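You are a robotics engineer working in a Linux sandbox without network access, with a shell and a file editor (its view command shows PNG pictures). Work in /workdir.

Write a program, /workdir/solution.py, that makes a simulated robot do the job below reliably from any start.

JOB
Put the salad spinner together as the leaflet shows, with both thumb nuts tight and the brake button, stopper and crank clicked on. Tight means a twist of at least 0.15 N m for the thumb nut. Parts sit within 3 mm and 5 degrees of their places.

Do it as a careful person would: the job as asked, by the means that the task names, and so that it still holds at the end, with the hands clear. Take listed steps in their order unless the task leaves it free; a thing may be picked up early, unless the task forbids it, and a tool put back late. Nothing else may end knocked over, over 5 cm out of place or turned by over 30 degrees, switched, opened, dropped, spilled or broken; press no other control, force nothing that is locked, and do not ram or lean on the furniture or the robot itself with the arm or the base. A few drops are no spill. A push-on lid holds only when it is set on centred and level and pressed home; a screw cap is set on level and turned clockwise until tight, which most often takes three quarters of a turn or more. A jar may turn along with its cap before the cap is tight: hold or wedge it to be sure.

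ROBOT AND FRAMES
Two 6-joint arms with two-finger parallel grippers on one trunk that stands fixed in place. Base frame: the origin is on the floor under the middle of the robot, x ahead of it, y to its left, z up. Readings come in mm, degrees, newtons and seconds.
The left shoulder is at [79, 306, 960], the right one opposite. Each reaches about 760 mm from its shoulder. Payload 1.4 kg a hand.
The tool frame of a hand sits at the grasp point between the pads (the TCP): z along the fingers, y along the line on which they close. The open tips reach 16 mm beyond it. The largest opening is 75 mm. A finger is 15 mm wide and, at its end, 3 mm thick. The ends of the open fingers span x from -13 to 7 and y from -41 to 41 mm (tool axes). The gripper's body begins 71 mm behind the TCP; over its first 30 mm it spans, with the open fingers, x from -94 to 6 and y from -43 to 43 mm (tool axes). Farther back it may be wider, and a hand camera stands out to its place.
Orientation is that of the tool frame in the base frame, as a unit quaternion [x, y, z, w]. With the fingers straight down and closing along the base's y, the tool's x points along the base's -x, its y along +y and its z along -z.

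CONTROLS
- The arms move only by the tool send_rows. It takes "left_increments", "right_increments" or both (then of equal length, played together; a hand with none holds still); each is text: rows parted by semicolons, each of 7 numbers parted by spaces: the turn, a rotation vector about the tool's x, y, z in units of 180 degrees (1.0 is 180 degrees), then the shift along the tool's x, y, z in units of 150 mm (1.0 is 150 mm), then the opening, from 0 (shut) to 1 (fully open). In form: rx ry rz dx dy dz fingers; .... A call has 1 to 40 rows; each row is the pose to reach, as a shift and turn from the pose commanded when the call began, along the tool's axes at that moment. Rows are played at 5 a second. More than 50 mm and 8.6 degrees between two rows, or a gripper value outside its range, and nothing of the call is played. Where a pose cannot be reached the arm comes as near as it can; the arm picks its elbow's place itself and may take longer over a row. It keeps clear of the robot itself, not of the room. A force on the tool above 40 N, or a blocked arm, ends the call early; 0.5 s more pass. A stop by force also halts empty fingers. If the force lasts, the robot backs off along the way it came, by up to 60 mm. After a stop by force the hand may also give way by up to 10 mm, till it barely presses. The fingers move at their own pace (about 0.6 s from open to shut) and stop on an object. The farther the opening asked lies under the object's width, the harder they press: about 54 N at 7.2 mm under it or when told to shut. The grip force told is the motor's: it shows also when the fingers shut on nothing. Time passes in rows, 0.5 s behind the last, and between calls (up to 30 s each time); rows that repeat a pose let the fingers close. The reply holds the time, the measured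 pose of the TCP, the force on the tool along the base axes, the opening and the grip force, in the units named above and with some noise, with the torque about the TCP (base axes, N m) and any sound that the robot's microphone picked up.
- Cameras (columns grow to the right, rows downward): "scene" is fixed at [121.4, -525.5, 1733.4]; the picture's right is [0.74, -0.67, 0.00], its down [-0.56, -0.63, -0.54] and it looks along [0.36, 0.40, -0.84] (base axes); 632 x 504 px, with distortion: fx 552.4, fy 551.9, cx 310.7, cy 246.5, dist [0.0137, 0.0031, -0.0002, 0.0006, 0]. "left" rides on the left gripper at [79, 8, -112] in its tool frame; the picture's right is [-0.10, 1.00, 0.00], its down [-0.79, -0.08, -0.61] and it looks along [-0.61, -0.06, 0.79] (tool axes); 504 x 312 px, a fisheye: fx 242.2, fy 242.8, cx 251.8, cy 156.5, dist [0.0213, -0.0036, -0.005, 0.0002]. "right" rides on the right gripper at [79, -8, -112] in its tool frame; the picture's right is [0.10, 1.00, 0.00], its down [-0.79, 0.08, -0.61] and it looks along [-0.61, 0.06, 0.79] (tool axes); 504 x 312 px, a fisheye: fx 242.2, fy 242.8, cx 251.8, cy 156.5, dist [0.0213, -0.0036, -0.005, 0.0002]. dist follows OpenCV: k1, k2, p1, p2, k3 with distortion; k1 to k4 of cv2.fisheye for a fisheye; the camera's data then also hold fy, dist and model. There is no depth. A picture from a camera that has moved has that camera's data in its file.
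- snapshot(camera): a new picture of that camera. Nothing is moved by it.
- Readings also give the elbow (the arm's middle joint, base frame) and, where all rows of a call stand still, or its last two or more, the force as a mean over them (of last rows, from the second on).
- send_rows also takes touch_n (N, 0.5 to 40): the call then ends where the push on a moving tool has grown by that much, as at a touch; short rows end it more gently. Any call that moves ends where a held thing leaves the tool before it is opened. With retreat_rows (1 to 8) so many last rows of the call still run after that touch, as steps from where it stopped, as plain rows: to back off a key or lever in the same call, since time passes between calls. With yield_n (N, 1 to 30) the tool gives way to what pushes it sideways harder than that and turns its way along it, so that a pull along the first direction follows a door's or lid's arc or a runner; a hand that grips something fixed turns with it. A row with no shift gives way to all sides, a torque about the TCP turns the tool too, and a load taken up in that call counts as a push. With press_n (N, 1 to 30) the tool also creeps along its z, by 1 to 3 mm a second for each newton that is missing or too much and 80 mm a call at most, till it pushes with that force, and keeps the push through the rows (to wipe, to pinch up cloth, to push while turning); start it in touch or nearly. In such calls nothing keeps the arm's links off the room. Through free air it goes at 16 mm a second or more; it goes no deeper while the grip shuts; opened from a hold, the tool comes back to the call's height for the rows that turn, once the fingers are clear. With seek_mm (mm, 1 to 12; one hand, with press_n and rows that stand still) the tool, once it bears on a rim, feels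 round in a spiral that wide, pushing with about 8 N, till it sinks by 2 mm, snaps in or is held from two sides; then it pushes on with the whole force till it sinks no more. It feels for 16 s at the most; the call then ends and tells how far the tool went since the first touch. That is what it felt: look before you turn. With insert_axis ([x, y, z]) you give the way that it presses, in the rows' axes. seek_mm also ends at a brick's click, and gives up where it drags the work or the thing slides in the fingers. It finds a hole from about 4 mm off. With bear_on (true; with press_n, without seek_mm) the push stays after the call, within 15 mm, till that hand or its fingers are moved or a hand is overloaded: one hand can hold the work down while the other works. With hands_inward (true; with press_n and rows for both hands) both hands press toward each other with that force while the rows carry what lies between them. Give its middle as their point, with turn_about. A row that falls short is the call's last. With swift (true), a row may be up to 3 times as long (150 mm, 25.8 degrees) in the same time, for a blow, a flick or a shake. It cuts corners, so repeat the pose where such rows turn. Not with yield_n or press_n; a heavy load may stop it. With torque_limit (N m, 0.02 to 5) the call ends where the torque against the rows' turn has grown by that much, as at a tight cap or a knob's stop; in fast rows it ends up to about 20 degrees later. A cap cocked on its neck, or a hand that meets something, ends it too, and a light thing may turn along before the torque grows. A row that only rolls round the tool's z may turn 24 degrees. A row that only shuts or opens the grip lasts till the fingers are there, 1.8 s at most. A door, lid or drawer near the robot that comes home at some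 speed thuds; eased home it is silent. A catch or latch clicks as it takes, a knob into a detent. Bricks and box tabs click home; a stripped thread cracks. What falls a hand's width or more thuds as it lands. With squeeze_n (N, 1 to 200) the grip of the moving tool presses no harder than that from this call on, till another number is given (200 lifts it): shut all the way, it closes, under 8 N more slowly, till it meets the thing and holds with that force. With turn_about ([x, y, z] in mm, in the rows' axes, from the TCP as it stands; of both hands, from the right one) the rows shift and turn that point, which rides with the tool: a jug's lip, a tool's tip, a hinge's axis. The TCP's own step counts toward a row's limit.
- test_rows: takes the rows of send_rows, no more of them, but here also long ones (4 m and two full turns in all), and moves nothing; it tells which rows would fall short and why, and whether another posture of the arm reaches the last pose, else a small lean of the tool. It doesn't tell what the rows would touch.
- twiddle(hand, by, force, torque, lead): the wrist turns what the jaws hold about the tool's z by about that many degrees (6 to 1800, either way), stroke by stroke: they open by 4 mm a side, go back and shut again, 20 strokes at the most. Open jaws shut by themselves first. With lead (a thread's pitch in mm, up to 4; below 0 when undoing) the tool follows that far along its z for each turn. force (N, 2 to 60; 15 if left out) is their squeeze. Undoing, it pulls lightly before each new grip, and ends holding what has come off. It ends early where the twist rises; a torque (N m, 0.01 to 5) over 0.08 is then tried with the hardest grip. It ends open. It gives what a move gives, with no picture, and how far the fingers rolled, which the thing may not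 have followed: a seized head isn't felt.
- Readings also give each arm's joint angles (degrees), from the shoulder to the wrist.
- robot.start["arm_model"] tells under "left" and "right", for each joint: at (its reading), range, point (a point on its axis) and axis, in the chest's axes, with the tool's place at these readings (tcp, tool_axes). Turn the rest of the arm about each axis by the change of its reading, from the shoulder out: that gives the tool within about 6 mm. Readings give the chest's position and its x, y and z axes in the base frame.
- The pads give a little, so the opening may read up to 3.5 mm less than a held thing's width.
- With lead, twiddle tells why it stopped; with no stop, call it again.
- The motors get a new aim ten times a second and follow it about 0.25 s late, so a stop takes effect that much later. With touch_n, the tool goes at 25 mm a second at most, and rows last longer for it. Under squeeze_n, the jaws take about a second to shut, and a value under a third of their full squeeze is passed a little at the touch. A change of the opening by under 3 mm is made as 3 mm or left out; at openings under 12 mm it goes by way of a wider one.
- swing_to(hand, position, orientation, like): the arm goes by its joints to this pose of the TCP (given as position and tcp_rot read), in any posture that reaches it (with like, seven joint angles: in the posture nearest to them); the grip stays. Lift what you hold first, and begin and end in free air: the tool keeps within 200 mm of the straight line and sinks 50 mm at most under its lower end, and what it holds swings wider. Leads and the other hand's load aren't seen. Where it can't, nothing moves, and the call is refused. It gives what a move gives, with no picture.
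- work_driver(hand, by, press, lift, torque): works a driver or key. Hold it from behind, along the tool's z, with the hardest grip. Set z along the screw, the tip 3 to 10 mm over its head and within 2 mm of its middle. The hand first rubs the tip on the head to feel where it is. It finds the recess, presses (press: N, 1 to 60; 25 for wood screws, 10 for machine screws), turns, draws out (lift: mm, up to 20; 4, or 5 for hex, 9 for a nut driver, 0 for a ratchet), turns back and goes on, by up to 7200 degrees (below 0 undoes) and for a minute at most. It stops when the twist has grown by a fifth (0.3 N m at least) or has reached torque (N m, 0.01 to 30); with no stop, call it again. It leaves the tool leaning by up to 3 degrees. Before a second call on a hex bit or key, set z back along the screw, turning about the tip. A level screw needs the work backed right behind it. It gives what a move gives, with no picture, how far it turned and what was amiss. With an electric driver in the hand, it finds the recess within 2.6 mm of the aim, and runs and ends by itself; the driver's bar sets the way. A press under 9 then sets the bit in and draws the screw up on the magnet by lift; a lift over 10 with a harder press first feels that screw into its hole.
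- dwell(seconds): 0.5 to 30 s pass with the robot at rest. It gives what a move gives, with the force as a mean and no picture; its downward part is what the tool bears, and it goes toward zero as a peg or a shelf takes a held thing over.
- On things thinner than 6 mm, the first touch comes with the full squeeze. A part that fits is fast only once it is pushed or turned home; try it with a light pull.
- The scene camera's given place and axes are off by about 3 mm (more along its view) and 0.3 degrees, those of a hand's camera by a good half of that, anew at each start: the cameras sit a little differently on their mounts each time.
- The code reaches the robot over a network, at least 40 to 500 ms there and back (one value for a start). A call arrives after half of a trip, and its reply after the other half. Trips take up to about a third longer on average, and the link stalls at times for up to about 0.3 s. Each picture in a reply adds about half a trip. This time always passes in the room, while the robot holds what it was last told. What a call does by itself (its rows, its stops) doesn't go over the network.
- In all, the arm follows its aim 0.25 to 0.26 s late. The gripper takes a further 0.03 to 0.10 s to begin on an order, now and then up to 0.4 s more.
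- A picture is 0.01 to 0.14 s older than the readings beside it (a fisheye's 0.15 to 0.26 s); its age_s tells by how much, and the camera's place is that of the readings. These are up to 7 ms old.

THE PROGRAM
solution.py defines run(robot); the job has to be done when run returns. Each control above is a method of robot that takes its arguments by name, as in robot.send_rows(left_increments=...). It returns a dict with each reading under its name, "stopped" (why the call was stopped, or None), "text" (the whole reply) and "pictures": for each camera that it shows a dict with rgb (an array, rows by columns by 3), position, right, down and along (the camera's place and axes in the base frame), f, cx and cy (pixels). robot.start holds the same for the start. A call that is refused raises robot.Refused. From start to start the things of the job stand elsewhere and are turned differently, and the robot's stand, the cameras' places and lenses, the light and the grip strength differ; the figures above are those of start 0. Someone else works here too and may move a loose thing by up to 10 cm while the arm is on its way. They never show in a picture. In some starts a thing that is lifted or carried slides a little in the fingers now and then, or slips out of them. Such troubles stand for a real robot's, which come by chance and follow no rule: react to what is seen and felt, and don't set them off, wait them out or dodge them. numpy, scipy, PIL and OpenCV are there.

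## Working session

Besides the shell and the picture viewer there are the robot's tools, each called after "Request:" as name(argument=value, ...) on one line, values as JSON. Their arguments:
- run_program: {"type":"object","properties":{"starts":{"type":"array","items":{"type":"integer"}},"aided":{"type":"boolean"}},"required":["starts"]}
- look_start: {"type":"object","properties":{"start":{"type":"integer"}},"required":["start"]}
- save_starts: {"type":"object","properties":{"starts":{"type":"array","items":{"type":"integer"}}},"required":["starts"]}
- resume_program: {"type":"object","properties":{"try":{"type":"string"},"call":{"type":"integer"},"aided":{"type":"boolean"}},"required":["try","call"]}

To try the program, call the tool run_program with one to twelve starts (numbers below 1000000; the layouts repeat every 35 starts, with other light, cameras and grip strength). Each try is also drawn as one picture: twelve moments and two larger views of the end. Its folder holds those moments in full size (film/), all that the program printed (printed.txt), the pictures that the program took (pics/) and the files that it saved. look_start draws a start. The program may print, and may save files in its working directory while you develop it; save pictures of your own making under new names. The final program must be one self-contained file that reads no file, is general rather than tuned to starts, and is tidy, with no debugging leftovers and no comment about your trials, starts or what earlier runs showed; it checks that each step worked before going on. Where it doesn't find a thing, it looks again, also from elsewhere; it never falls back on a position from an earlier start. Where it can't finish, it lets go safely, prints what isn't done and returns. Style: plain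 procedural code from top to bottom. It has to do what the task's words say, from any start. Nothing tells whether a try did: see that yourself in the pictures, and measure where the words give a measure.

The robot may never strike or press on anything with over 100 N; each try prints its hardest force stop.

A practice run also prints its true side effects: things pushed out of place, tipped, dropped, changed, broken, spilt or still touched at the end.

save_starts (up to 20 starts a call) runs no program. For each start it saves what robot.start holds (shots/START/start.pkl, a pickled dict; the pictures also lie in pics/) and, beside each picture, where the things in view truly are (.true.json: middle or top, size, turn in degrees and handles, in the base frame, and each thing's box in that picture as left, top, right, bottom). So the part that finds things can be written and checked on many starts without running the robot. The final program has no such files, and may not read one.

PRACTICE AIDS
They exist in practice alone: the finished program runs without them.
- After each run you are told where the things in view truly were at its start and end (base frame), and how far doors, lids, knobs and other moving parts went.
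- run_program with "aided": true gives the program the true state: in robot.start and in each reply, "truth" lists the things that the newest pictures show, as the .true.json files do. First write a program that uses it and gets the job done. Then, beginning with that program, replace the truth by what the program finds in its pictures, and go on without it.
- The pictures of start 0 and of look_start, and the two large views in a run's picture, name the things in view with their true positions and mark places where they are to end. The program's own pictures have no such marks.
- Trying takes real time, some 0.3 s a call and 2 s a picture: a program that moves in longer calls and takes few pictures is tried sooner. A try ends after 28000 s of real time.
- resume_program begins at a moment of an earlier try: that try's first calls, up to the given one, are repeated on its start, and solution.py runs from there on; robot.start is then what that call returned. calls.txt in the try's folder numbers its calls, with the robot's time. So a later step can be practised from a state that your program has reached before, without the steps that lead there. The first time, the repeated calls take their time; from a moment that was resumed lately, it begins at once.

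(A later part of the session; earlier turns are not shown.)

```bash
cd /workdir/dev; wc -l *.py mk.sh; cat mk.sh; cat k.py c.py
```

```text
    14 bench.py
    32 c.py
    82 dbg.py
    35 dry.py
    29 ev.py
   116 f.py
    98 f_old.py
    86 g.py
   250 h.py
   162 j1.py
   320 j2.py
   133 k.py
    25 kin0.py
     8 lay.py
    90 lib.py
   188 m.py
    29 m0.py
    11 mont.py
    16 ov.py
    85 p.py
    10 pics.py
    14 r1.py
    25 r2.py
    12 rec.py
     8 rep.py
    12 res.py
   120 s.py
    23 sm.py
    42 sol.py
     1 st.py
    10 t1.py
     6 t10.py
    16 t11.py
    94 t12.py
    25 t13.py
     9 t14.py
    25 t15.py
    15 t16.py
     8 t17.py
     5 t18.py
    13 t19.py
    21 t2.py
    16 t20.py
    11 t21.py
    24 t22.py
    32 t23.py
    21 t24.py
    30 t25.py
    23 t26.py
    29 t27.py
    11 t28.py
    15 t29.py
    19 t3.py
    16 t30.py
    19 t31.py
    17 t4.py
    21 t5.py
    18 t6.py
    29 t7.py
    25 t8.py
    46 t9.py
   203 v.py
    40 x.py
    41 x2.py
    34 x3.py
     3 mk.sh
  3066 total
#!/bin/bash
# usage: mk.sh files... ; concatenates dev sources into solution.py
cd /workdir/dev; cat k.py c.py s.py f.py p.py m.py v.py g.py h.py j*.py dbg.py "$@" > ../solution.py; python3 -m py_compile ../solution.py
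import math

import cv2
import numpy as np
from scipy import ndimage
from scipy.spatial import ConvexHull
from scipy.spatial.transform import Rotation

# ---------------------------------------------------------------- poses

DOWN = np.diag([-1.0, 1.0, -1.0])
UP = np.array([0.0, 0.0, 1.0])


def rot(axis, degrees):
    c, s = math.cos(math.radians(degrees)), math.sin(math.radians(degrees))
    if axis == "x":
        return np.array([[1, 0, 0], [0, c, -s], [0, s, c]])
    if axis == "y":
        return np.array([[c, 0, s], [0, 1, 0], [-s, 0, c]])
    return np.array([[c, -s, 0], [s, c, 0], [0, 0, 1]])


def pose(point=(0, 0, 0), axes=None):
    T = np.eye(4)
    T[:3, 3] = point
    if axes is not None:
        T[:3, :3] = axes
    return T


def inverse(T):
    return pose(-T[:3, :3].T @ T[:3, 3], T[:3, :3].T)


def apply(T, points):
    return np.asarray(points, float) @ T[:3, :3].T + T[:3, 3]


def turn_matrix(vector):
    return cv2.Rodrigues(np.radians(np.asarray(vector, float)))[0]


def turn_vector(axes):
    return Rotation.from_matrix(axes).as_rotvec(degrees=True)


def shifted(T, shift):
    return pose(shift) @ T


def nudged(T, step):
    """T shifted by step[:3] and turned about its own origin by step[3:], in its parent's axes."""
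    return pose(T[:3, 3] + step[:3], turn_matrix(step[3:]) @ T[:3, :3])


def difference(A, B):
    """The step that nudges B to A."""
    return np.r_[A[:3, 3] - B[:3, 3], turn_vector(A[:3, :3] @ B[:3, :3].T)]


def wrap(degrees):
    return (degrees + 180.0) % 360.0 - 180.0


def bearing(vector):
    return math.degrees(math.atan2(vector[1], vector[0]))


def apart(A, B):
    """The level distance between two poses."""
    return math.hypot(*(A - B)[:2, 3])


def hand_axes(heading, tilt, lean=0.0):
    """Fingers down, pointing by tilt toward heading and by lean to the left of it, with the camera behind them."""
    return rot("z", heading) @ rot("x", lean) @ rot("y", -tilt) @ DOWN


# ---------------------------------------------------------------- arm geometry

ARM_BASE = {"left": np.array([60.0, 300.0, 960.0]), "right": np.array([60.0, -300.0, 960.0])}
LINKS = np.array([[0, 0, 0], [20, 0, 0], [0, 0, 264], [245, 0, 60], [0, 0, -74], [0, 0, 0]], float)
JOINT_AXES = "zyyyxz"
TCP_IN_WRIST = pose([-44.0, 0.0, -166.3], DOWN)
JOINT_LOW = np.array([-148.0, -88.0, -88.0, -178.0, -88.0, -118.0])
JOINT_HIGH = np.array([148.0, 118.0, 85.0, -2.0, 88.0, 118.0])


def joints_of(reply, hand):
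    """The six joint readings, counted about the base's axes from the arm's square posture."""
    a = reply[hand + "_joint angles"]
    side = 1.0 if hand == "right" else -1.0
    return np.array([side * a[0], a[1], a[3] - 90.0, a[4] - 90.0, side * (90.0 - a[5]), -side * a[6]])


def chain(hand, q):
    """The TCP's pose, and a point on each joint's axis with that axis."""
    point, axes, points, spins = ARM_BASE[hand], np.eye(3), [], []
    for link, name, angle in zip(LINKS, JOINT_AXES, q):
        point = point + axes @ link
        points.append(point)
        spins.append(axes[:, "xyz".index(name)])
        axes = axes @ rot(name, angle)
    return pose(point, axes) @ TCP_IN_WRIST, np.array(points), np.array(spins)


def forward(hand, q):
    return chain(hand, q)[0]


def jacobian(hand, q):
    """Shift (mm) and turn (degrees) of the TCP for one degree of each joint."""
    T, points, spins = chain(hand, q)
    return np.vstack([np.radians(np.cross(spins, T[:3, 3] - points)).T, spins.T])


def solve_joints(hand, T):
    """The elbow-up joint angles for a pose of the TCP, or for an array of poses; NaN beyond the arm's length."""
    wrist = T @ inverse(TCP_IN_WRIST)
    x, y, z = np.moveaxis(wrist[..., :3, 3] - ARM_BASE[hand], -1, 0)
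    swing = np.arctan2(y, x)
    c, s = np.cos(swing)[..., None], np.sin(swing)[..., None]
    ahead, across = c * wrist[..., 0, :3] + s * wrist[..., 1, :3], c * wrist[..., 1, :3] - s * wrist[..., 0, :3]
    pitch = np.arctan2(ahead[..., 2], wrist[..., 2, 2])
    side, roll = -np.arcsin(np.clip(across[..., 2], -1, 1)), np.arctan2(across[..., 0], across[..., 1])
    out, up = np.hypot(x, y) - 20.0 + 74.0 * np.sin(pitch), z + 74.0 * np.cos(pitch)
    upper, fore = 264.0, math.hypot(245.0, 60.0)
    cosine = (out ** 2 + up ** 2 - upper ** 2 - fore ** 2) / (2 * upper * fore)
    bend = np.arccos(np.where(np.abs(cosine) < 1, cosine, np.nan))
    shoulder = np.arctan2(out, up) - np.arctan2(fore * np.sin(bend), upper + fore * np.cos(bend))
    elbow = bend - math.atan2(245.0, 60.0)
    return np.degrees(np.stack([swing, shoulder, elbow, pitch - shoulder - elbow, side, roll], -1))


# ---------------------------------------------------------------- cameras

def camera_pose(picture):
    axes = np.column_stack([picture["right"], picture["down"], picture["along"]]).astype(float)
    u, _, vt = np.linalg.svd(axes)
    return pose(picture["position"], u @ vt)


def lens_curve(picture, angle):
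    k, a2 = picture["dist"], angle * angle
    return angle * (1 + a2 * (k[0] + a2 * (k[1] + a2 * (k[2] + a2 * k[3]))))


def project(picture, points):
    """Pixels of points given in a hand camera's axes."""
    points = np.asarray(points, float)
    side = np.maximum(np.hypot(points[..., 0], points[..., 1]), 1e-9)
    scale = lens_curve(picture, np.minimum(np.arctan2(side, points[..., 2]), 1.5)) / side
    return np.stack([picture["cx"] + picture["f"] * scale * points[..., 0],
                     picture["cy"] + picture["fy"] * scale * points[..., 1]], -1)


def sight_lines(picture, pixels):
    """Unit directions of pixels, in a hand camera's axes."""
    pixels = np.asarray(pixels, float)
    x, y = (pixels[..., 0] - picture["cx"]) / picture["f"], (pixels[..., 1] - picture["cy"]) / picture["fy"]
    radius = np.maximum(np.hypot(x, y), 1e-9)
    table = np.linspace(0, 1.5, 300)
    angle = np.interp(radius, lens_curve(picture, table), table)
    return np.stack([np.sin(angle) * x / radius, np.sin(angle) * y / radius, np.cos(angle)], -1)
```

```bash
cd /workdir/dev; cat s.py f.py
```

```text
# ---------------------------------------------------------------- solid models

def circle(radius, x=0.0, y=0.0):
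    angles = np.linspace(0, 2 * math.pi, 24 if radius < 8 else 36 if radius < 30 else 96, endpoint=False)
    return np.column_stack([x + radius * np.cos(angles), y + radius * np.sin(angles)])


def rounded_box(x0, x1, y0, y1, near=0.0, far=None):
    """A rectangle's outline, with the corners at x0 rounded by near and those at x1 by far."""
    far = near if far is None else far
    points = []
    for k, (x, y, radius) in enumerate([(x1, y1, far), (x0, y1, near), (x0, y0, near), (x1, y0, far)]):
        middle = np.array([x - radius * (1 if k in (0, 3) else -1), y - radius * (1 if k < 2 else -1)])
        for angle in np.radians(90 * k + np.linspace(0, 90, 7 if radius else 1)):
            points.append(middle + radius * np.array([math.cos(angle), math.sin(angle)]))
    return np.array(points)


def solid(colour, outline, bottom, top, upper_outline=None, edges="so"):
    """An upright convex solid.

    Edges to fit: s its silhouette, t that without its foot, o the rim of its top, m a mere mark at its top;
    k if they are key to the thing's turn.
    """
    upper_outline = outline if upper_outline is None else upper_outline
    n = len(outline)
    low, high = np.c_[outline, np.full(n, bottom)], np.c_[upper_outline, np.full(n, top)]
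    normals = np.vstack([np.cross(np.roll(low, -1, 0) - low, high - low), UP, -UP])
    normals /= np.linalg.norm(normals, axis=1, keepdims=True)
    offsets = np.r_[np.sum(normals[:n] * low, 1), top, -bottom]
    index = np.arange(n)
    starts, ends = np.vstack([high, low, low]), np.vstack([np.roll(high, -1, 0), np.roll(low, -1, 0), high])
    faces = np.vstack([np.c_[index, np.full(n, n)], np.c_[index, np.full(n, n + 1)], np.c_[index, np.roll(index, 1)]])
    counts = np.maximum(1, np.round(np.linalg.norm(ends - starts, axis=1) / 4.0)).astype(int)
    counts[n:2 * n] *= "t" not in edges
    edge = np.repeat(np.arange(3 * n), counts)
    share = np.concatenate([(np.arange(count) + 0.5) / count for count in counts])
    return {"colour": colour, "edges": edges, "normals": normals, "offsets": offsets,
            "corners": np.vstack([low, high]), "middle": high.mean(0) - UP * min(1.0, (top - bottom) / 2),
            "points": starts[edge] + (ends - starts)[edge] * share[:, None], "along": (ends - starts)[edge],
            "faces": faces[edge], "on_rim": edge < n}


def screen(corners):
    """A convex piece of the gripper, which only hides things."""
    planes = ConvexHull(corners).equations
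    return {"colour": "hand", "edges": "", "normals": planes[:, :3], "offsets": -planes[:, 3],
            "corners": np.array(corners, float)}


def finger_solids(side):
    tip = [(x, y, z) for x, y, z in [(7, -1, 18), (7, 3.5, 18), (-4, -1, 18), (-4, 3.5, 18),
                                     (9, -1, -4), (9, 7.5, -4), (-24, -1, -4), (-24, 5, -4)]]
    root = tip[4:] + [(10, 25, -53), (10, 25, -70), (10, -1, -70), (-94, -1, -70), (-94, 12, -70), (-50, -1, -28)]
    return [screen([(x, side * y, z) for x, y, z in piece]) for piece in (tip, root)]


FINGERS = {side: finger_solids(side) for side in (-1, 1)}
PALM = [screen([(x, y, z) for x in (-94, 10) for y in (-62, 62) for z in (-150, -63)])]


def first_hits(scene, lines):
    """For sight lines from the camera: the depth of the first solid met, its colour and its number."""
    depth, number = np.full(len(lines), np.inf), np.full(len(lines), -1)
    colours = []
    for solids, T in scene:
        eye, local = inverse(T)[:3, 3], lines @ T[:3, :3]
        for piece in solids:
            colours.append(piece["colour"])
            if "m" in piece["edges"]:
                continue
            middle = piece["corners"].mean(0)
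            reach = np.sum((piece["corners"] - middle) ** 2, 1).max()
            near = np.flatnonzero(np.sum((middle - eye) ** 2) - (local @ (middle - eye)) ** 2 < reach)
            slope = local[near] @ piece["normals"].T
            slope[slope == 0] = 1e-12
            crossing = (piece["offsets"] - piece["normals"] @ eye) / slope
            enter = np.where(slope < 0, crossing, 0).max(1, initial=0)
            leave = np.where(slope > 0, crossing, np.inf).min(1, initial=np.inf)
            hit = (enter < leave) & (enter < depth[near])
            depth[near[hit]], number[near[hit]] = enter[hit], len(colours) - 1
    return depth, np.array(colours + [""])[number], number


def visible_edges(picture, solids, T, others):
    """Sample points on the edges of a model that the camera sees; T and the others' poses are in its axes."""
    eye = inverse(T)[:3, 3]
    found = {"point": [], "out": [], "crease": [], "colour": [], "source": []}
    for k, piece in enumerate(solids):
        if not piece["edges"]:
            continue
        facing = (piece["normals"] @ eye > piece["offsets"])[piece["faces"]]
        silhouette = (facing[:, 0] != facing[:, 1]) & bool({"s", "t"} & set(piece["edges"]))
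        crease = piece["on_rim"] & facing[:, 1] & (("m" in piece["edges"]) | (facing[:, 0] & ("o" in piece["edges"])))
        chosen = np.flatnonzero(silhouette | crease)
        out = np.cross(piece["points"][chosen] - eye, piece["along"][chosen])
        middle = np.where(crease[chosen, None], piece["points"][piece["on_rim"]].mean(0), piece["middle"])
        out *= np.sign(np.sum(out * (piece["points"][chosen] - middle), 1))[:, None]
        found["point"].append(piece["points"][chosen])
        found["out"].append(out / np.maximum(np.linalg.norm(out, axis=1, keepdims=True), 1e-9))
        found["crease"].append(crease[chosen])
        found["colour"].append(np.full(len(chosen), piece["colour"], dtype="U8"))
        found["source"].append(np.c_[np.full(len(chosen), k), chosen])
    found = {key: np.concatenate(value) for key, value in found.items()}
    seen = apply(T, found["point"])
    distance = np.linalg.norm(seen, axis=1)
    pixel = project(picture, seen)
    normal = project(picture, seen + 0.2 * found["out"] @ T[:3, :3].T) - pixel
    normal /= np.maximum(np.linalg.norm(normal, axis=1, keepdims=True), 1e-9)
    probes = np.concatenate([pixel + step * normal for step in (-2.0, -0.5, 0.5, 2.5)])
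    depth, colour, number = (a.reshape(4, -1) for a in first_hits([(solids, T)] + others, sight_lines(picture, probes)))
    height, width = picture["rgb"].shape[:2]
    good = np.all((pixel > 3) & (pixel < (width - 4, height - 4)), 1) & (seen[:, 2] > 0.46 * distance)
    good &= (depth[2] > distance - 3) & ~np.any((colour == "hand") & (depth < distance + 12), 0)
    good &= found["crease"] | ((colour[1] == found["colour"]) & (colour[2] != found["colour"]) & (colour[3] != found["colour"]))
    good &= ~found["crease"] | ((depth[0] > distance - 6) & (depth[3] > distance - 6))
    found.update(pixel=pixel, normal=normal, behind=colour[3])
    return {key: value[good] for key, value in found.items()}


# ---------------------------------------------------------------- colours and edges

# Each colour is a stretch in the plane of log(red / green) and log(blue / green), from glossy to deep.
COLOURS = {
    "green": ((-0.36, -0.34), (-1.3, -1.2)), "lime": ((-0.16, -0.6), (-0.3, -1.7)),
    "yellow": ((0.1, -0.72), (0.2, -1.9)), "orange": ((0.42, -0.76), (0.65, -1.6)),
    "red": ((0.75, -0.12), (1.7, -0.5)), "blue": ((-0.2, 0.25), (-1.0, 0.8)),
    "white": ((0.0, 0.0), (0.01, -0.04)), "black": ((0.0, 0.02), (0.05, -0.03)), "steel": ((0.0, 0.0), (0.01, -0.04)),
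}


def balanced(rgb):
    """The picture with the gripper's grey made neutral and the bright areas brought to one level."""
    image = rgb.astype(np.float32)
    grey = image[272:304, 190:320].mean((0, 1)) + 20.0
    image *= grey.mean() / grey
    return image * (180.0 / max(60.0, float(np.percentile(image[:240, 30:474].max(2), 85))))


def likeness(colour, rgb):
    """From 0 to 1: how much balanced pixels look like the colour."""
    logs = np.log(np.maximum(rgb, 0) + 8.0)
    start, end = np.array(COLOURS[colour])
    offset, way = np.stack([logs[..., 0] - logs[..., 1], logs[..., 2] - logs[..., 1]], -1) - start, end - start
    offset -= np.clip(offset @ way / (way @ way), 0, 1)[..., None] * way
    match = np.exp(-np.sum(offset ** 2, -1) / (2 * (0.2 if colour == "red" else 0.11) ** 2))
    if colour == "white":
        match *= np.clip((rgb.max(-1) - 55.0) / 35.0, 0, 1)
    if colour == "black":
        match = np.maximum(match * np.clip((115.0 - rgb.max(-1)) / 35.0, 0, 1), np.clip((38.0 - rgb.max(-1)) / 12.0, 0, 1))
    return match


def grey_specks(image):
    """From 0 to 1: how much greyer a small spot is than the coloured ground around it."""
    logs = np.log(cv2.GaussianBlur(image, (0, 0), 0.6) + 8.0)
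    tint = logs[..., ::2] - logs[..., 1:2]
    ground = np.dstack([cv2.medianBlur(np.clip(128 + 80 * tint[..., k], 0, 255).astype(np.uint8), 41) for k in (0, 1)]) / 80.0 - 1.6
    depth = np.maximum(np.linalg.norm(ground, axis=2), 1e-3)
    loss = (depth - np.sum(tint * ground, 2) / depth) / np.maximum(depth, 0.3)
    return cv2.morphologyEx(np.clip(2.5 * loss, 0, 1), cv2.MORPH_CLOSE, cv2.getStructuringElement(cv2.MORPH_ELLIPSE, (7, 7)))


def sample(image, pixels):
    pixels = pixels.astype(np.float32)
    return cv2.remap(image, pixels[..., 0], pixels[..., 1], cv2.INTER_CUBIC, borderMode=cv2.BORDER_REPLICATE)


def find_edges(image, edges, reach):
    """How far along its normal the picture's edge lies from each model edge point, and a weight for it."""
    steps = np.arange(-reach - 3.0, reach + 3.25, 0.5)
    profile = sample(image, edges["pixel"][:, None] + steps[:, None] * edges["normal"][:, None])
    slope = np.linalg.norm(profile[:, 7:-5] - profile[:, 5:-7], axis=2)
    before, after = (np.linalg.norm(profile[:, a:len(steps) - 12 + a] - profile[:, a - 2:len(steps) - 14 + a], axis=2) for a in (6, 8))
    steps = steps[6:-6]
    trust = np.ones_like(slope)
    for colour in set(edges["colour"][~edges["crease"]]):
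        rows = (edges["colour"] == colour) & ~edges["crease"]
        match = likeness(colour, profile[rows])
        level = profile[rows].max(2)
        darker = np.clip(3.5 - 5 * level[:, 9:-3] / (level[:, 3:-9] + 1), 0, 1) * (colour == "green")
        outside = np.minimum(match[:, 11:-1], match[:, 9:-3]) * (1 - darker)
        trust[rows] = np.clip(np.maximum(match[:, 1:-11], match[:, 3:-9]) - outside, 0, 1)
    trust[edges["crease"]] = np.abs(steps) <= (2.0 if reach <= 3 else -1.0)
    score = np.minimum(slope, 30.0) * trust * (slope >= before) * (slope > after) * (1 - 0.4 * np.abs(steps) / reach)
    rows, best = np.arange(len(score)), score.argmax(1)
    peak, low, high = slope[rows, best], before[rows, best], after[rows, best]
    offset = steps[best] + 0.25 * (high - low) / np.maximum(2 * peak - low - high, 1e-6)
    weight = np.clip((peak - 4.0) / 10.0, 0, 1) * np.clip(2 * trust[rows, best] - 0.4, 0, 1) * (score[rows, best] > 0)
    return np.where(weight > 0, offset, 0.0), weight


def find_wire(image, edges, reach):
    """The same for a coil: its whole outline is shifted to where thin detail gives way to plain ground."""
    logs = np.clip(80 * np.log(image / 20.0 + 1), 0, 255)
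    detail = np.minimum(np.linalg.norm(logs - cv2.medianBlur(logs.astype(np.uint8), 11), axis=2), 25.0)
    steps = np.arange(-reach, reach + 0.1, reach / 8)
    shifts = np.array([(x, y) for x in steps for y in steps])
    inner, outer = (sample(detail, shifts[:, None] + edges["pixel"] + step * edges["normal"]) for step in (-1.0, 1.5))
    best = (inner - outer).mean(1).argmax()
    return edges["normal"] @ shifts[best], np.clip((inner[best] - 1.5 * outer[best]) / 10.0, 0, 1)


def fit(view, solids, place, spread, reaches, others):
    """Fits a model to the picture's edges.

    place(x) gives its pose in the camera's axes, and spread how far each x may lie from zero.
    Returns x, its covariance, from 0 to 1 how much of the model's edges was found, and which of its key edges were.
    """
    picture, spread = view["picture"], np.asarray(spread, float)
    x = np.zeros(len(spread))
    for reach in reaches:
        edges = visible_edges(picture, solids, place(x), others + view["hand"])
        if len(edges["pixel"]) < 8:
            return x, np.diag(spread ** 2), 0.0, np.zeros(0)
        offset, weights = (find_wire if solids[0]["colour"] == "wire" else find_edges)(view["image"], edges, reach)
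        target = edges["pixel"] + offset[:, None] * edges["normal"]

        def misfit(x):
            return np.sum((project(picture, apply(place(x), edges["point"])) - target) * edges["normal"], 1)

        error = misfit(x)
        slopes = np.column_stack([(misfit(x + 0.01 * unit) - error) / 0.01 for unit in np.eye(len(x))])
        step = np.zeros(len(x))
        for scale in (0.6, 0.35, 0.25, 0.25):
            trust = weights / (1 + ((error + slopes @ step) / (scale * reach)) ** 2) ** 2 / (0.3 * reach) ** 2
            information = slopes.T @ (slopes * trust[:, None]) + np.diag(spread ** -2)
            step = -np.linalg.solve(information, slopes.T @ (trust * error) + x / spread ** 2)
        x = x + step
    agree = (np.abs(misfit(x)) < 1.0) & (weights > 0.2)
    share = np.minimum(1.0, 20.0 / np.maximum(np.bincount(edges["source"][:, 0]), 1))[edges["source"][:, 0]]
    view["matches"] = [(edges, target, weights)]  #D
    key = np.array(["k" in piece["edges"] for piece in solids])[edges["source"][:, 0]]
    return x, np.linalg.inv(information), float(share @ agree / (share.sum() + 2)), agree[key]
```

```bash
cd /workdir/dev; cat p.py m.py
```

```text
# ---------------------------------------------------------------- the parts

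TABLE, TRAY, PEG = 740.0, 744.0, 750.0
WELL, PORT, DRIVE, IDLER, STUDS = (-54.0, 0.0), (36.0, -56.1), (54.0, 0.0), (22.0, 0.0), ((-12.0, 46.0), (-12.0, -46.0))


def mark(radius, height, x=0.0, y=0.0):
    return solid("mark", circle(radius, x, y), height - 1, height, edges="m")


def part(solids, colour, seed, area, radius, levels=(TRAY, TABLE), marker=None, bulk=None):
    """A model, sought as a patch of colour of about that area around seed. Marker shows how it is turned.

    It takes up that radius around seed, and its origin lies at one of the levels: on a tray, or on the table.
    """
    bulk = [piece for piece in solids if piece["edges"] != "m"] if bulk is None else bulk
    return {"solids": solids, "colour": colour, "seed": np.array(seed, float), "area": area, "radius": radius,
            "levels": levels, "marker": marker, "bulk": bulk}


FORK = [solid("green", rounded_box(-16.7, 16.7, -98.3, -85.5), 80.8, 90, edges="sk"),
        solid("green", rounded_box(9.4, 16.5, -98.5, -89.2), 90, 101, rounded_box(13, 16.6, -98.5, -89.2), "sk"),
        solid("green", rounded_box(-16.5, -9.4, -98.5, -89.2), 90, 101, rounded_box(-16.6, -13, -98.5, -89.2), "sk")]
BASKET_WALL = solid("white", circle(58.4), 0, 67, circle(72.4), "s")
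PARTS = {
    "bowl": part([solid("green", circle(10.65), 5.8, 10, edges="s"), solid("green", circle(4), 10, 18, edges="s"),
                  mark(56.1, 1.1), mark(64.1, 1.9), mark(85.6, 90.7)] + FORK,
                 "green", (0, 0, 10), 360, 80, (TABLE, TABLE), ("green", [(x, -92, 88) for x in (-13, -5, 5, 13)]),
                 [solid("hand", circle(70), 0, 91, circle(87), "")] + FORK),
    "basket": part([BASKET_WALL], "white", (0, 0, 36), 11000, 65,
                   bulk=[BASKET_WALL, solid("white", circle(11), 60, 95, edges="")]),
    "lid": part([solid("green", circle(87.6), -0.3, 0, edges="s"),
                 solid("white", rounded_box(-9.9, 9.9, -100.1, -83.2), -3.2, 1.1, edges="s"),
                 solid("green", circle(10.8, *WELL), 0, 17.1, edges="o"), mark(6.85, 17.1, *WELL),
                 solid("green", circle(11.35, *PORT), 0, 7.4, edges="o"), mark(8.3, 7.4, *PORT), mark(5, 0)]
                + [solid("steel", circle(2.7, *stud), 0, 15.2, edges="s") for stud in STUDS]
                + [solid("steel", circle(1.9, *pin), 0, 9.9, edges="s") for pin in (DRIVE, IDLER)],
                "green", (0, 0, 0), 17000, 95, (TRAY + 10.4, TABLE + 10.4),
                ("white", [(x, y, 1) for x in (-5, 0, 5) for y in (-96, -90)])),
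    "drive gear": part([solid("white", circle(22.2), 0.3, 10, edges="to"), solid("white", circle(4.1), 10, 31.7, edges="s")],
                       "white", (0, 0, 8), 1500, 23, (PEG, TABLE)),
    "idler gear": part([solid("blue", circle(10.05), 0.1, 9.9), mark(2.88, 9.9)], "blue", (0, 0, 5), 340, 12, (PEG, TABLE)),
    "pinion": part([solid("yellow", circle(12.0), 0.3, 10), mark(4.1, 10)], "yellow", (0, 0, 5), 470, 13, (PEG, TABLE)),
    "cover": part([solid("lime", rounded_box(-25.8, 79.8, -27.8, 27.8, 5.8, 17.4), 1, 17.5, edges="s"),
                   solid("lime", rounded_box(-21.9, -2.1, -56, 56), 1, 4.8, edges="s"), mark(4.87, 17.5, *DRIVE)]
                  + [mark(3.3, 4.8, *stud) for stud in STUDS],
                  "lime", (22, 0, 11), 6300, 45,
                  marker=("lime", [(72, 0, 17), (66, 20, 17), (66, -20, 17), (-6, 50, 5), (-18, 50, 5), (-6, -50, 5), (-18, -50, 5)])),
    "first nut": part([solid("black", circle(12.15), 17.8, 27.7, edges="s"), solid("black", circle(7.15), 1.3, 17.8, edges="s")],
                      "black", (0, 0, 19), 600, 20),
    "spring": part([solid("wire", circle(6.5), 0, 26, edges="s")], "wire", (0, 0, 13), 300, 7),
    "button": part([solid("red", circle(14.05), 0.8, 21.2)], "red", (0, 0, 11), 850, 15),
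    "stopper": part([solid("orange", circle(10.7), 8, 19.9, edges="s")], "orange", (0, 0, 14), 440, 12),
    "crank": part([solid("white", circle(26.2), 1.2, 12), solid("lime", circle(6.2, 18, 0), 13.4, 34.9, edges="s")],
                  "white", (0, 0, 8), 1800, 27, marker=("lime", [(18, 0, 18), (18, 0, 25), (18, 0, 32)])),
}
PARTS["lid"]["bulk"][0] = solid("green", circle(87.6), -11, -4, edges="")
PARTS["second nut"] = PARTS["first nut"]
LARGE = ("bowl", "basket", "lid", "cover")

# Where each thing at rest was last seen, by name; the names of those that are put together; and maps of the table.
THINGS, ASSEMBLY, GROUND = {}, ["bowl"], {}
GRID = np.stack(np.meshgrid(np.arange(150, 850, 5.0), np.arange(-700, 700, 5.0), TABLE + 2, indexing="ij"), -1)[:, :, 0]


def ground_at(kind, point):
    cell = np.clip(np.round((point[:2] - GRID[0, 0, :2]) / 5).astype(int), 0, np.array(GRID.shape[:2]) - 1)
    return GROUND[kind][cell[0], cell[1]]


def upright(T, height=None):
    return pose(T[:3, 3] if height is None else np.r_[T[:2, 3], height], rot("z", bearing(T[:3, 0])))


def note_place(name, T):
    """Records where a thing stands. What is put together with it goes along."""
    T = upright(T)
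    if name in THINGS and not PARTS[name]["marker"]:
        T = pose(T[:3, 3], THINGS[name][:3, :3])
    if name in ASSEMBLY and name in THINGS:
        change = T @ inverse(THINGS[name])
        THINGS.update({other: change @ THINGS[other] for other in ASSEMBLY})
    THINGS[name] = T


# ---------------------------------------------------------------- moving the arms

FRICTION = np.array([0.35, 1.45, 1.0, 0.7, 0.6, 0.6])
STIFFNESS = np.radians([80.0, 80.0, 80.0, 10.0, 10.0, 10.0])
SHAKE, WRIST = FRICTION * [1, 1, 1, -1, 1, -1], np.array([0, 0, 0, 1, 1, 1])
CRUISE = TABLE + 185.0
HAND_CORNERS = [(x, side * y, z) for side in (-1, 1) for x, y, z in ((10, 62, -71), (-94, 62, -71), (110, 35, -88), (110, 35, -130))]

# An arm's errors: six joint offsets, the shift and turn of its camera, the shoulder's give, and the shift of its
# TCP in a middle posture, where the offsets act by these levers.
ERROR_SPREAD = np.r_[1.0, 1.0, 1.2, [2.7] * 3, [1.6] * 3, [0.2] * 3, 0.05, [2.5] * 3]
LEVERS = jacobian("left", solve_joints("left", pose([400, 300, 850], DOWN)))[:3]
ARMS = {}


class Trouble(Exception):
    """A step went otherwise than planned."""


def new_arm():
    return {"errors": np.zeros(16), "calibrated": False, "sag": np.array([0, 0.17, 0.17, 0, 0, 0]), "command": None,
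            "stopped": False, "opening": 1.0, "reply": None, "heard": "", "held": None}


def joint_errors(errors, q):
    load = 8.4 * np.sin(np.radians(q[..., 1:2])) + 3.5 * np.sin(np.radians(q[..., 1:2] + q[..., 2:3] + 76)) - 6.0
    return errors[:6] + (0.06 + errors[12]) * load * np.eye(6)[1]


def true_tool(hand, q, errors=None):
    errors = ARMS[hand]["errors"] if errors is None else errors
    return shifted(forward(hand, q + joint_errors(errors, q)), errors[13:] - LEVERS @ errors[:6])


def readings_at(hand, T):
    """The joint readings that truly put the TCP at a pose, or at each of an array of poses; NaN near a joint's limit."""
    errors = ARMS[hand]["errors"]
    q = solve_joints(hand, shifted(T, LEVERS @ errors[:6] - errors[13:]))
    q = q - joint_errors(errors, q)
    return np.where(np.all((q > JOINT_LOW + 2) & (q < JOINT_HIGH - 2) & (q[..., 2:3] > -66), -1, keepdims=True), q, np.nan)


def joints_for(hand, T):
    """The joint readings for a pose of the TCP, or None if it is out of reach or near the robot's own body."""
    q = readings_at(hand, T)
    if np.isnan(q[0]) or (T[0, 3] < 240 and T[2, 3] < 880):
        return None
    corners = apply(forward(hand, q), HAND_CORNERS)
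    if np.any((corners[:, 0] < 172) & (corners[:, 2] < 860)) or np.hypot(*(corners - ARM_BASE[hand])[:, :2].T).min() < 85:
        return None
    return q


def read_joints(hand):
    """The joint readings, refined by the finer reading of the TCP's position."""
    reply = ARMS[hand]["reply"]
    q = joints_of(reply, hand)
    levers = jacobian(hand, q)[:3]
    return q + levers.T @ np.linalg.solve(levers @ levers.T + 10 * np.eye(3), reply[hand + "_position"] - forward(hand, q)[:3, 3])


def aim(hand):
    return true_tool(hand, ARMS[hand]["command"])


def rows_text(steps, opening):
    return "; ".join(" ".join("%.7f" % v for v in (*turn_vector(D[:3, :3]) / 180, *D[:3, 3] / 150, opening)) for D in steps)


def play(robot, hand, rows):
    """Runs the arm through rows of joint angles."""
    arm = ARMS[hand]
    fine = [arm["command"]]
    for q in rows:
        step = difference(forward(hand, q), forward(hand, fine[-1]))
        count = int(max(np.linalg.norm(step[:3]) / 49, np.linalg.norm(step[3:]) / 8.4)) + 1
        fine += list(np.linspace(fine[-1], q, count + 1)[1:])
    for first in range(1, len(fine), 40):
        origin, batch = inverse(forward(hand, arm["command"])), fine[first:first + 40]
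        text = rows_text([origin @ forward(hand, q) for q in batch], arm["opening"])
        arm["reply"] = robot.send_rows(**{hand + "_increments": text})
        arm["command"] = batch[-1]
        arm["heard"] += str(arm["reply"].get("heard") or "")
        robot.note(cmd=arm["command"], hand=hand)  #D
        if arm["reply"]["stopped"] or "out of reach" in arm["reply"]["text"]:
            arm["command"], arm["stopped"] = read_joints(hand), True
            raise Trouble("the %s arm was stopped: %s" % (hand, arm["reply"]["stopped"] or "out of reach"))


def swing(robot, hand, q):
    """Goes to joint angles from any commanded pose."""
    T = forward(hand, q)
    ARMS[hand]["reply"] = reply = robot.swing_to(hand=hand, position=T[:3, 3].tolist(),
                                                 orientation=Rotation.from_matrix(T[:3, :3]).as_quat().tolist())
    ARMS[hand]["command"], ARMS[hand]["stopped"] = q, bool(reply["stopped"])
    if reply["stopped"]:
        ARMS[hand]["command"] = read_joints(hand)
        raise Trouble("the %s arm was stopped: %s" % (hand, reply["stopped"]))


def straight(hand, A, B):
    """Joint angles along the straight way from one pose of the TCP to another."""
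    step = difference(B, A)
    count = int(max(np.linalg.norm(step[:3]) / 15, np.linalg.norm(step[3:]) / 5)) + 1
    way = [joints_for(hand, nudged(A, step * (k + 1) / count)) for k in range(count)]
    if way[-1] is None:
        raise Trouble("the %s arm can't reach its aim" % hand)
    return [q for q in way if q is not None]


def paced(hand, way, pace=32.0):
    """Rows along a way of joint angles that starts at the commanded ones, easing in and out."""
    way = np.array([ARMS[hand]["command"]] + list(way))
    steps = [difference(forward(hand, b), forward(hand, a)) for a, b in zip(way, way[1:])]
    marks = np.cumsum([0] + [1e-6 + max(np.linalg.norm(s[:3]), 5 * np.linalg.norm(s[3:])) / pace for s in steps])
    count = int(marks[-1]) + 3
    speed = np.minimum(np.minimum(np.arange(1, count + 1), np.arange(count, 0, -1)), 3)
    return [np.array([np.interp(s, marks, angles) for angles in way.T]) for s in np.cumsum(speed) / speed.sum() * marks[-1]]


def raised(hand, T, height):
    """T brought up to a height, and toward the arm's base as far as the reach there asks for."""
    T = shifted(T, UP * max(0.0, height - T[2, 3]))
    inward = rot("z", bearing(ARM_BASE[hand] - T[:3, 3]))[:, 0]
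    return next((P for P in (shifted(T, inward * pull) for pull in range(0, 120, 8)) if joints_for(hand, P) is not None), T)


def way_over(hand, T, height):
    """Up to a height, across, and down to T."""
    here = aim(hand)
    up, over = raised(hand, here, height), raised(hand, T, height)
    rise = straight(hand, here, up) if up[2, 3] > here[2, 3] else [ARMS[hand]["command"]]
    return rise + list(np.linspace(rise[-1], straight(hand, over, over)[0], 9)[1:]) + straight(hand, over, T)


def leading(hand, rows):
    """The rows with each joint led by its friction, so that the arm doesn't trail them."""
    steps = np.diff([ARMS[hand]["command"]] + rows, axis=0)
    lead, led = np.zeros(6), []
    for q, step in zip(rows, steps):
        lead = np.clip(lead + 4 * step, -0.85 * FRICTION, 0.85 * FRICTION)
        led.append(q + lead)
    return led + led[-1:] + rows[-1:]


def settling(q, joints=1, size=1.6, count=12):
    """Rows that shake the joints ever less about q, so that friction leaves them close to it."""
    sizes = np.linspace(size, 0.7, count) * (-1) ** np.arange(count)
    return [q + SHAKE * joints * sizes[0] / 2] + [q + SHAKE * joints * size for size in np.repeat(sizes, 2)[1:]] + [q]


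def travel(robot, hand, T, height=CRUISE):
    play(robot, hand, leading(hand, paced(hand, way_over(hand, T, height))))


def move(robot, hand, T, pace=20.0):
    play(robot, hand, leading(hand, paced(hand, straight(hand, aim(hand), T), pace)))


def arrive(robot, hand, goal, tolerance=1.3):
    """Settles the arm on joint angles that it is near to."""
    arm = ARMS[hand]
    for _ in range(3):
        play(robot, hand, settling(goal - arm["sag"], size=1.5, count=10))
        miss = read_joints(hand) - goal
        arm["sag"] = arm["sag"] + miss * [0.3, 0.6, 0.6, 0.3, 0.3, 0.3]
        print('    arrive',(jacobian(hand, goal)[:3] @ miss).round(1))  #D
        if np.linalg.norm(jacobian(hand, goal)[:3] @ miss * [1, 1, 0.7]) < tolerance:
            break


def finger_gap(hand):
    return ARMS[hand]["reply"][hand + "_finger_gap"]


def set_fingers(robot, hand, width, rows=4):
    ARMS[hand]["opening"] = min(1.0, width / 75.0)
    play(robot, hand, [ARMS[hand]["command"]] * rows)


def lift(robot, hand, height, pace=10.0):
    move(robot, hand, raised(hand, aim(hand), aim(hand)[2, 3] + height), pace)


def rest_pose(hand):
    return pose([270.0, ARM_BASE[hand][1] * 1.25, TABLE + 250], DOWN)
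```

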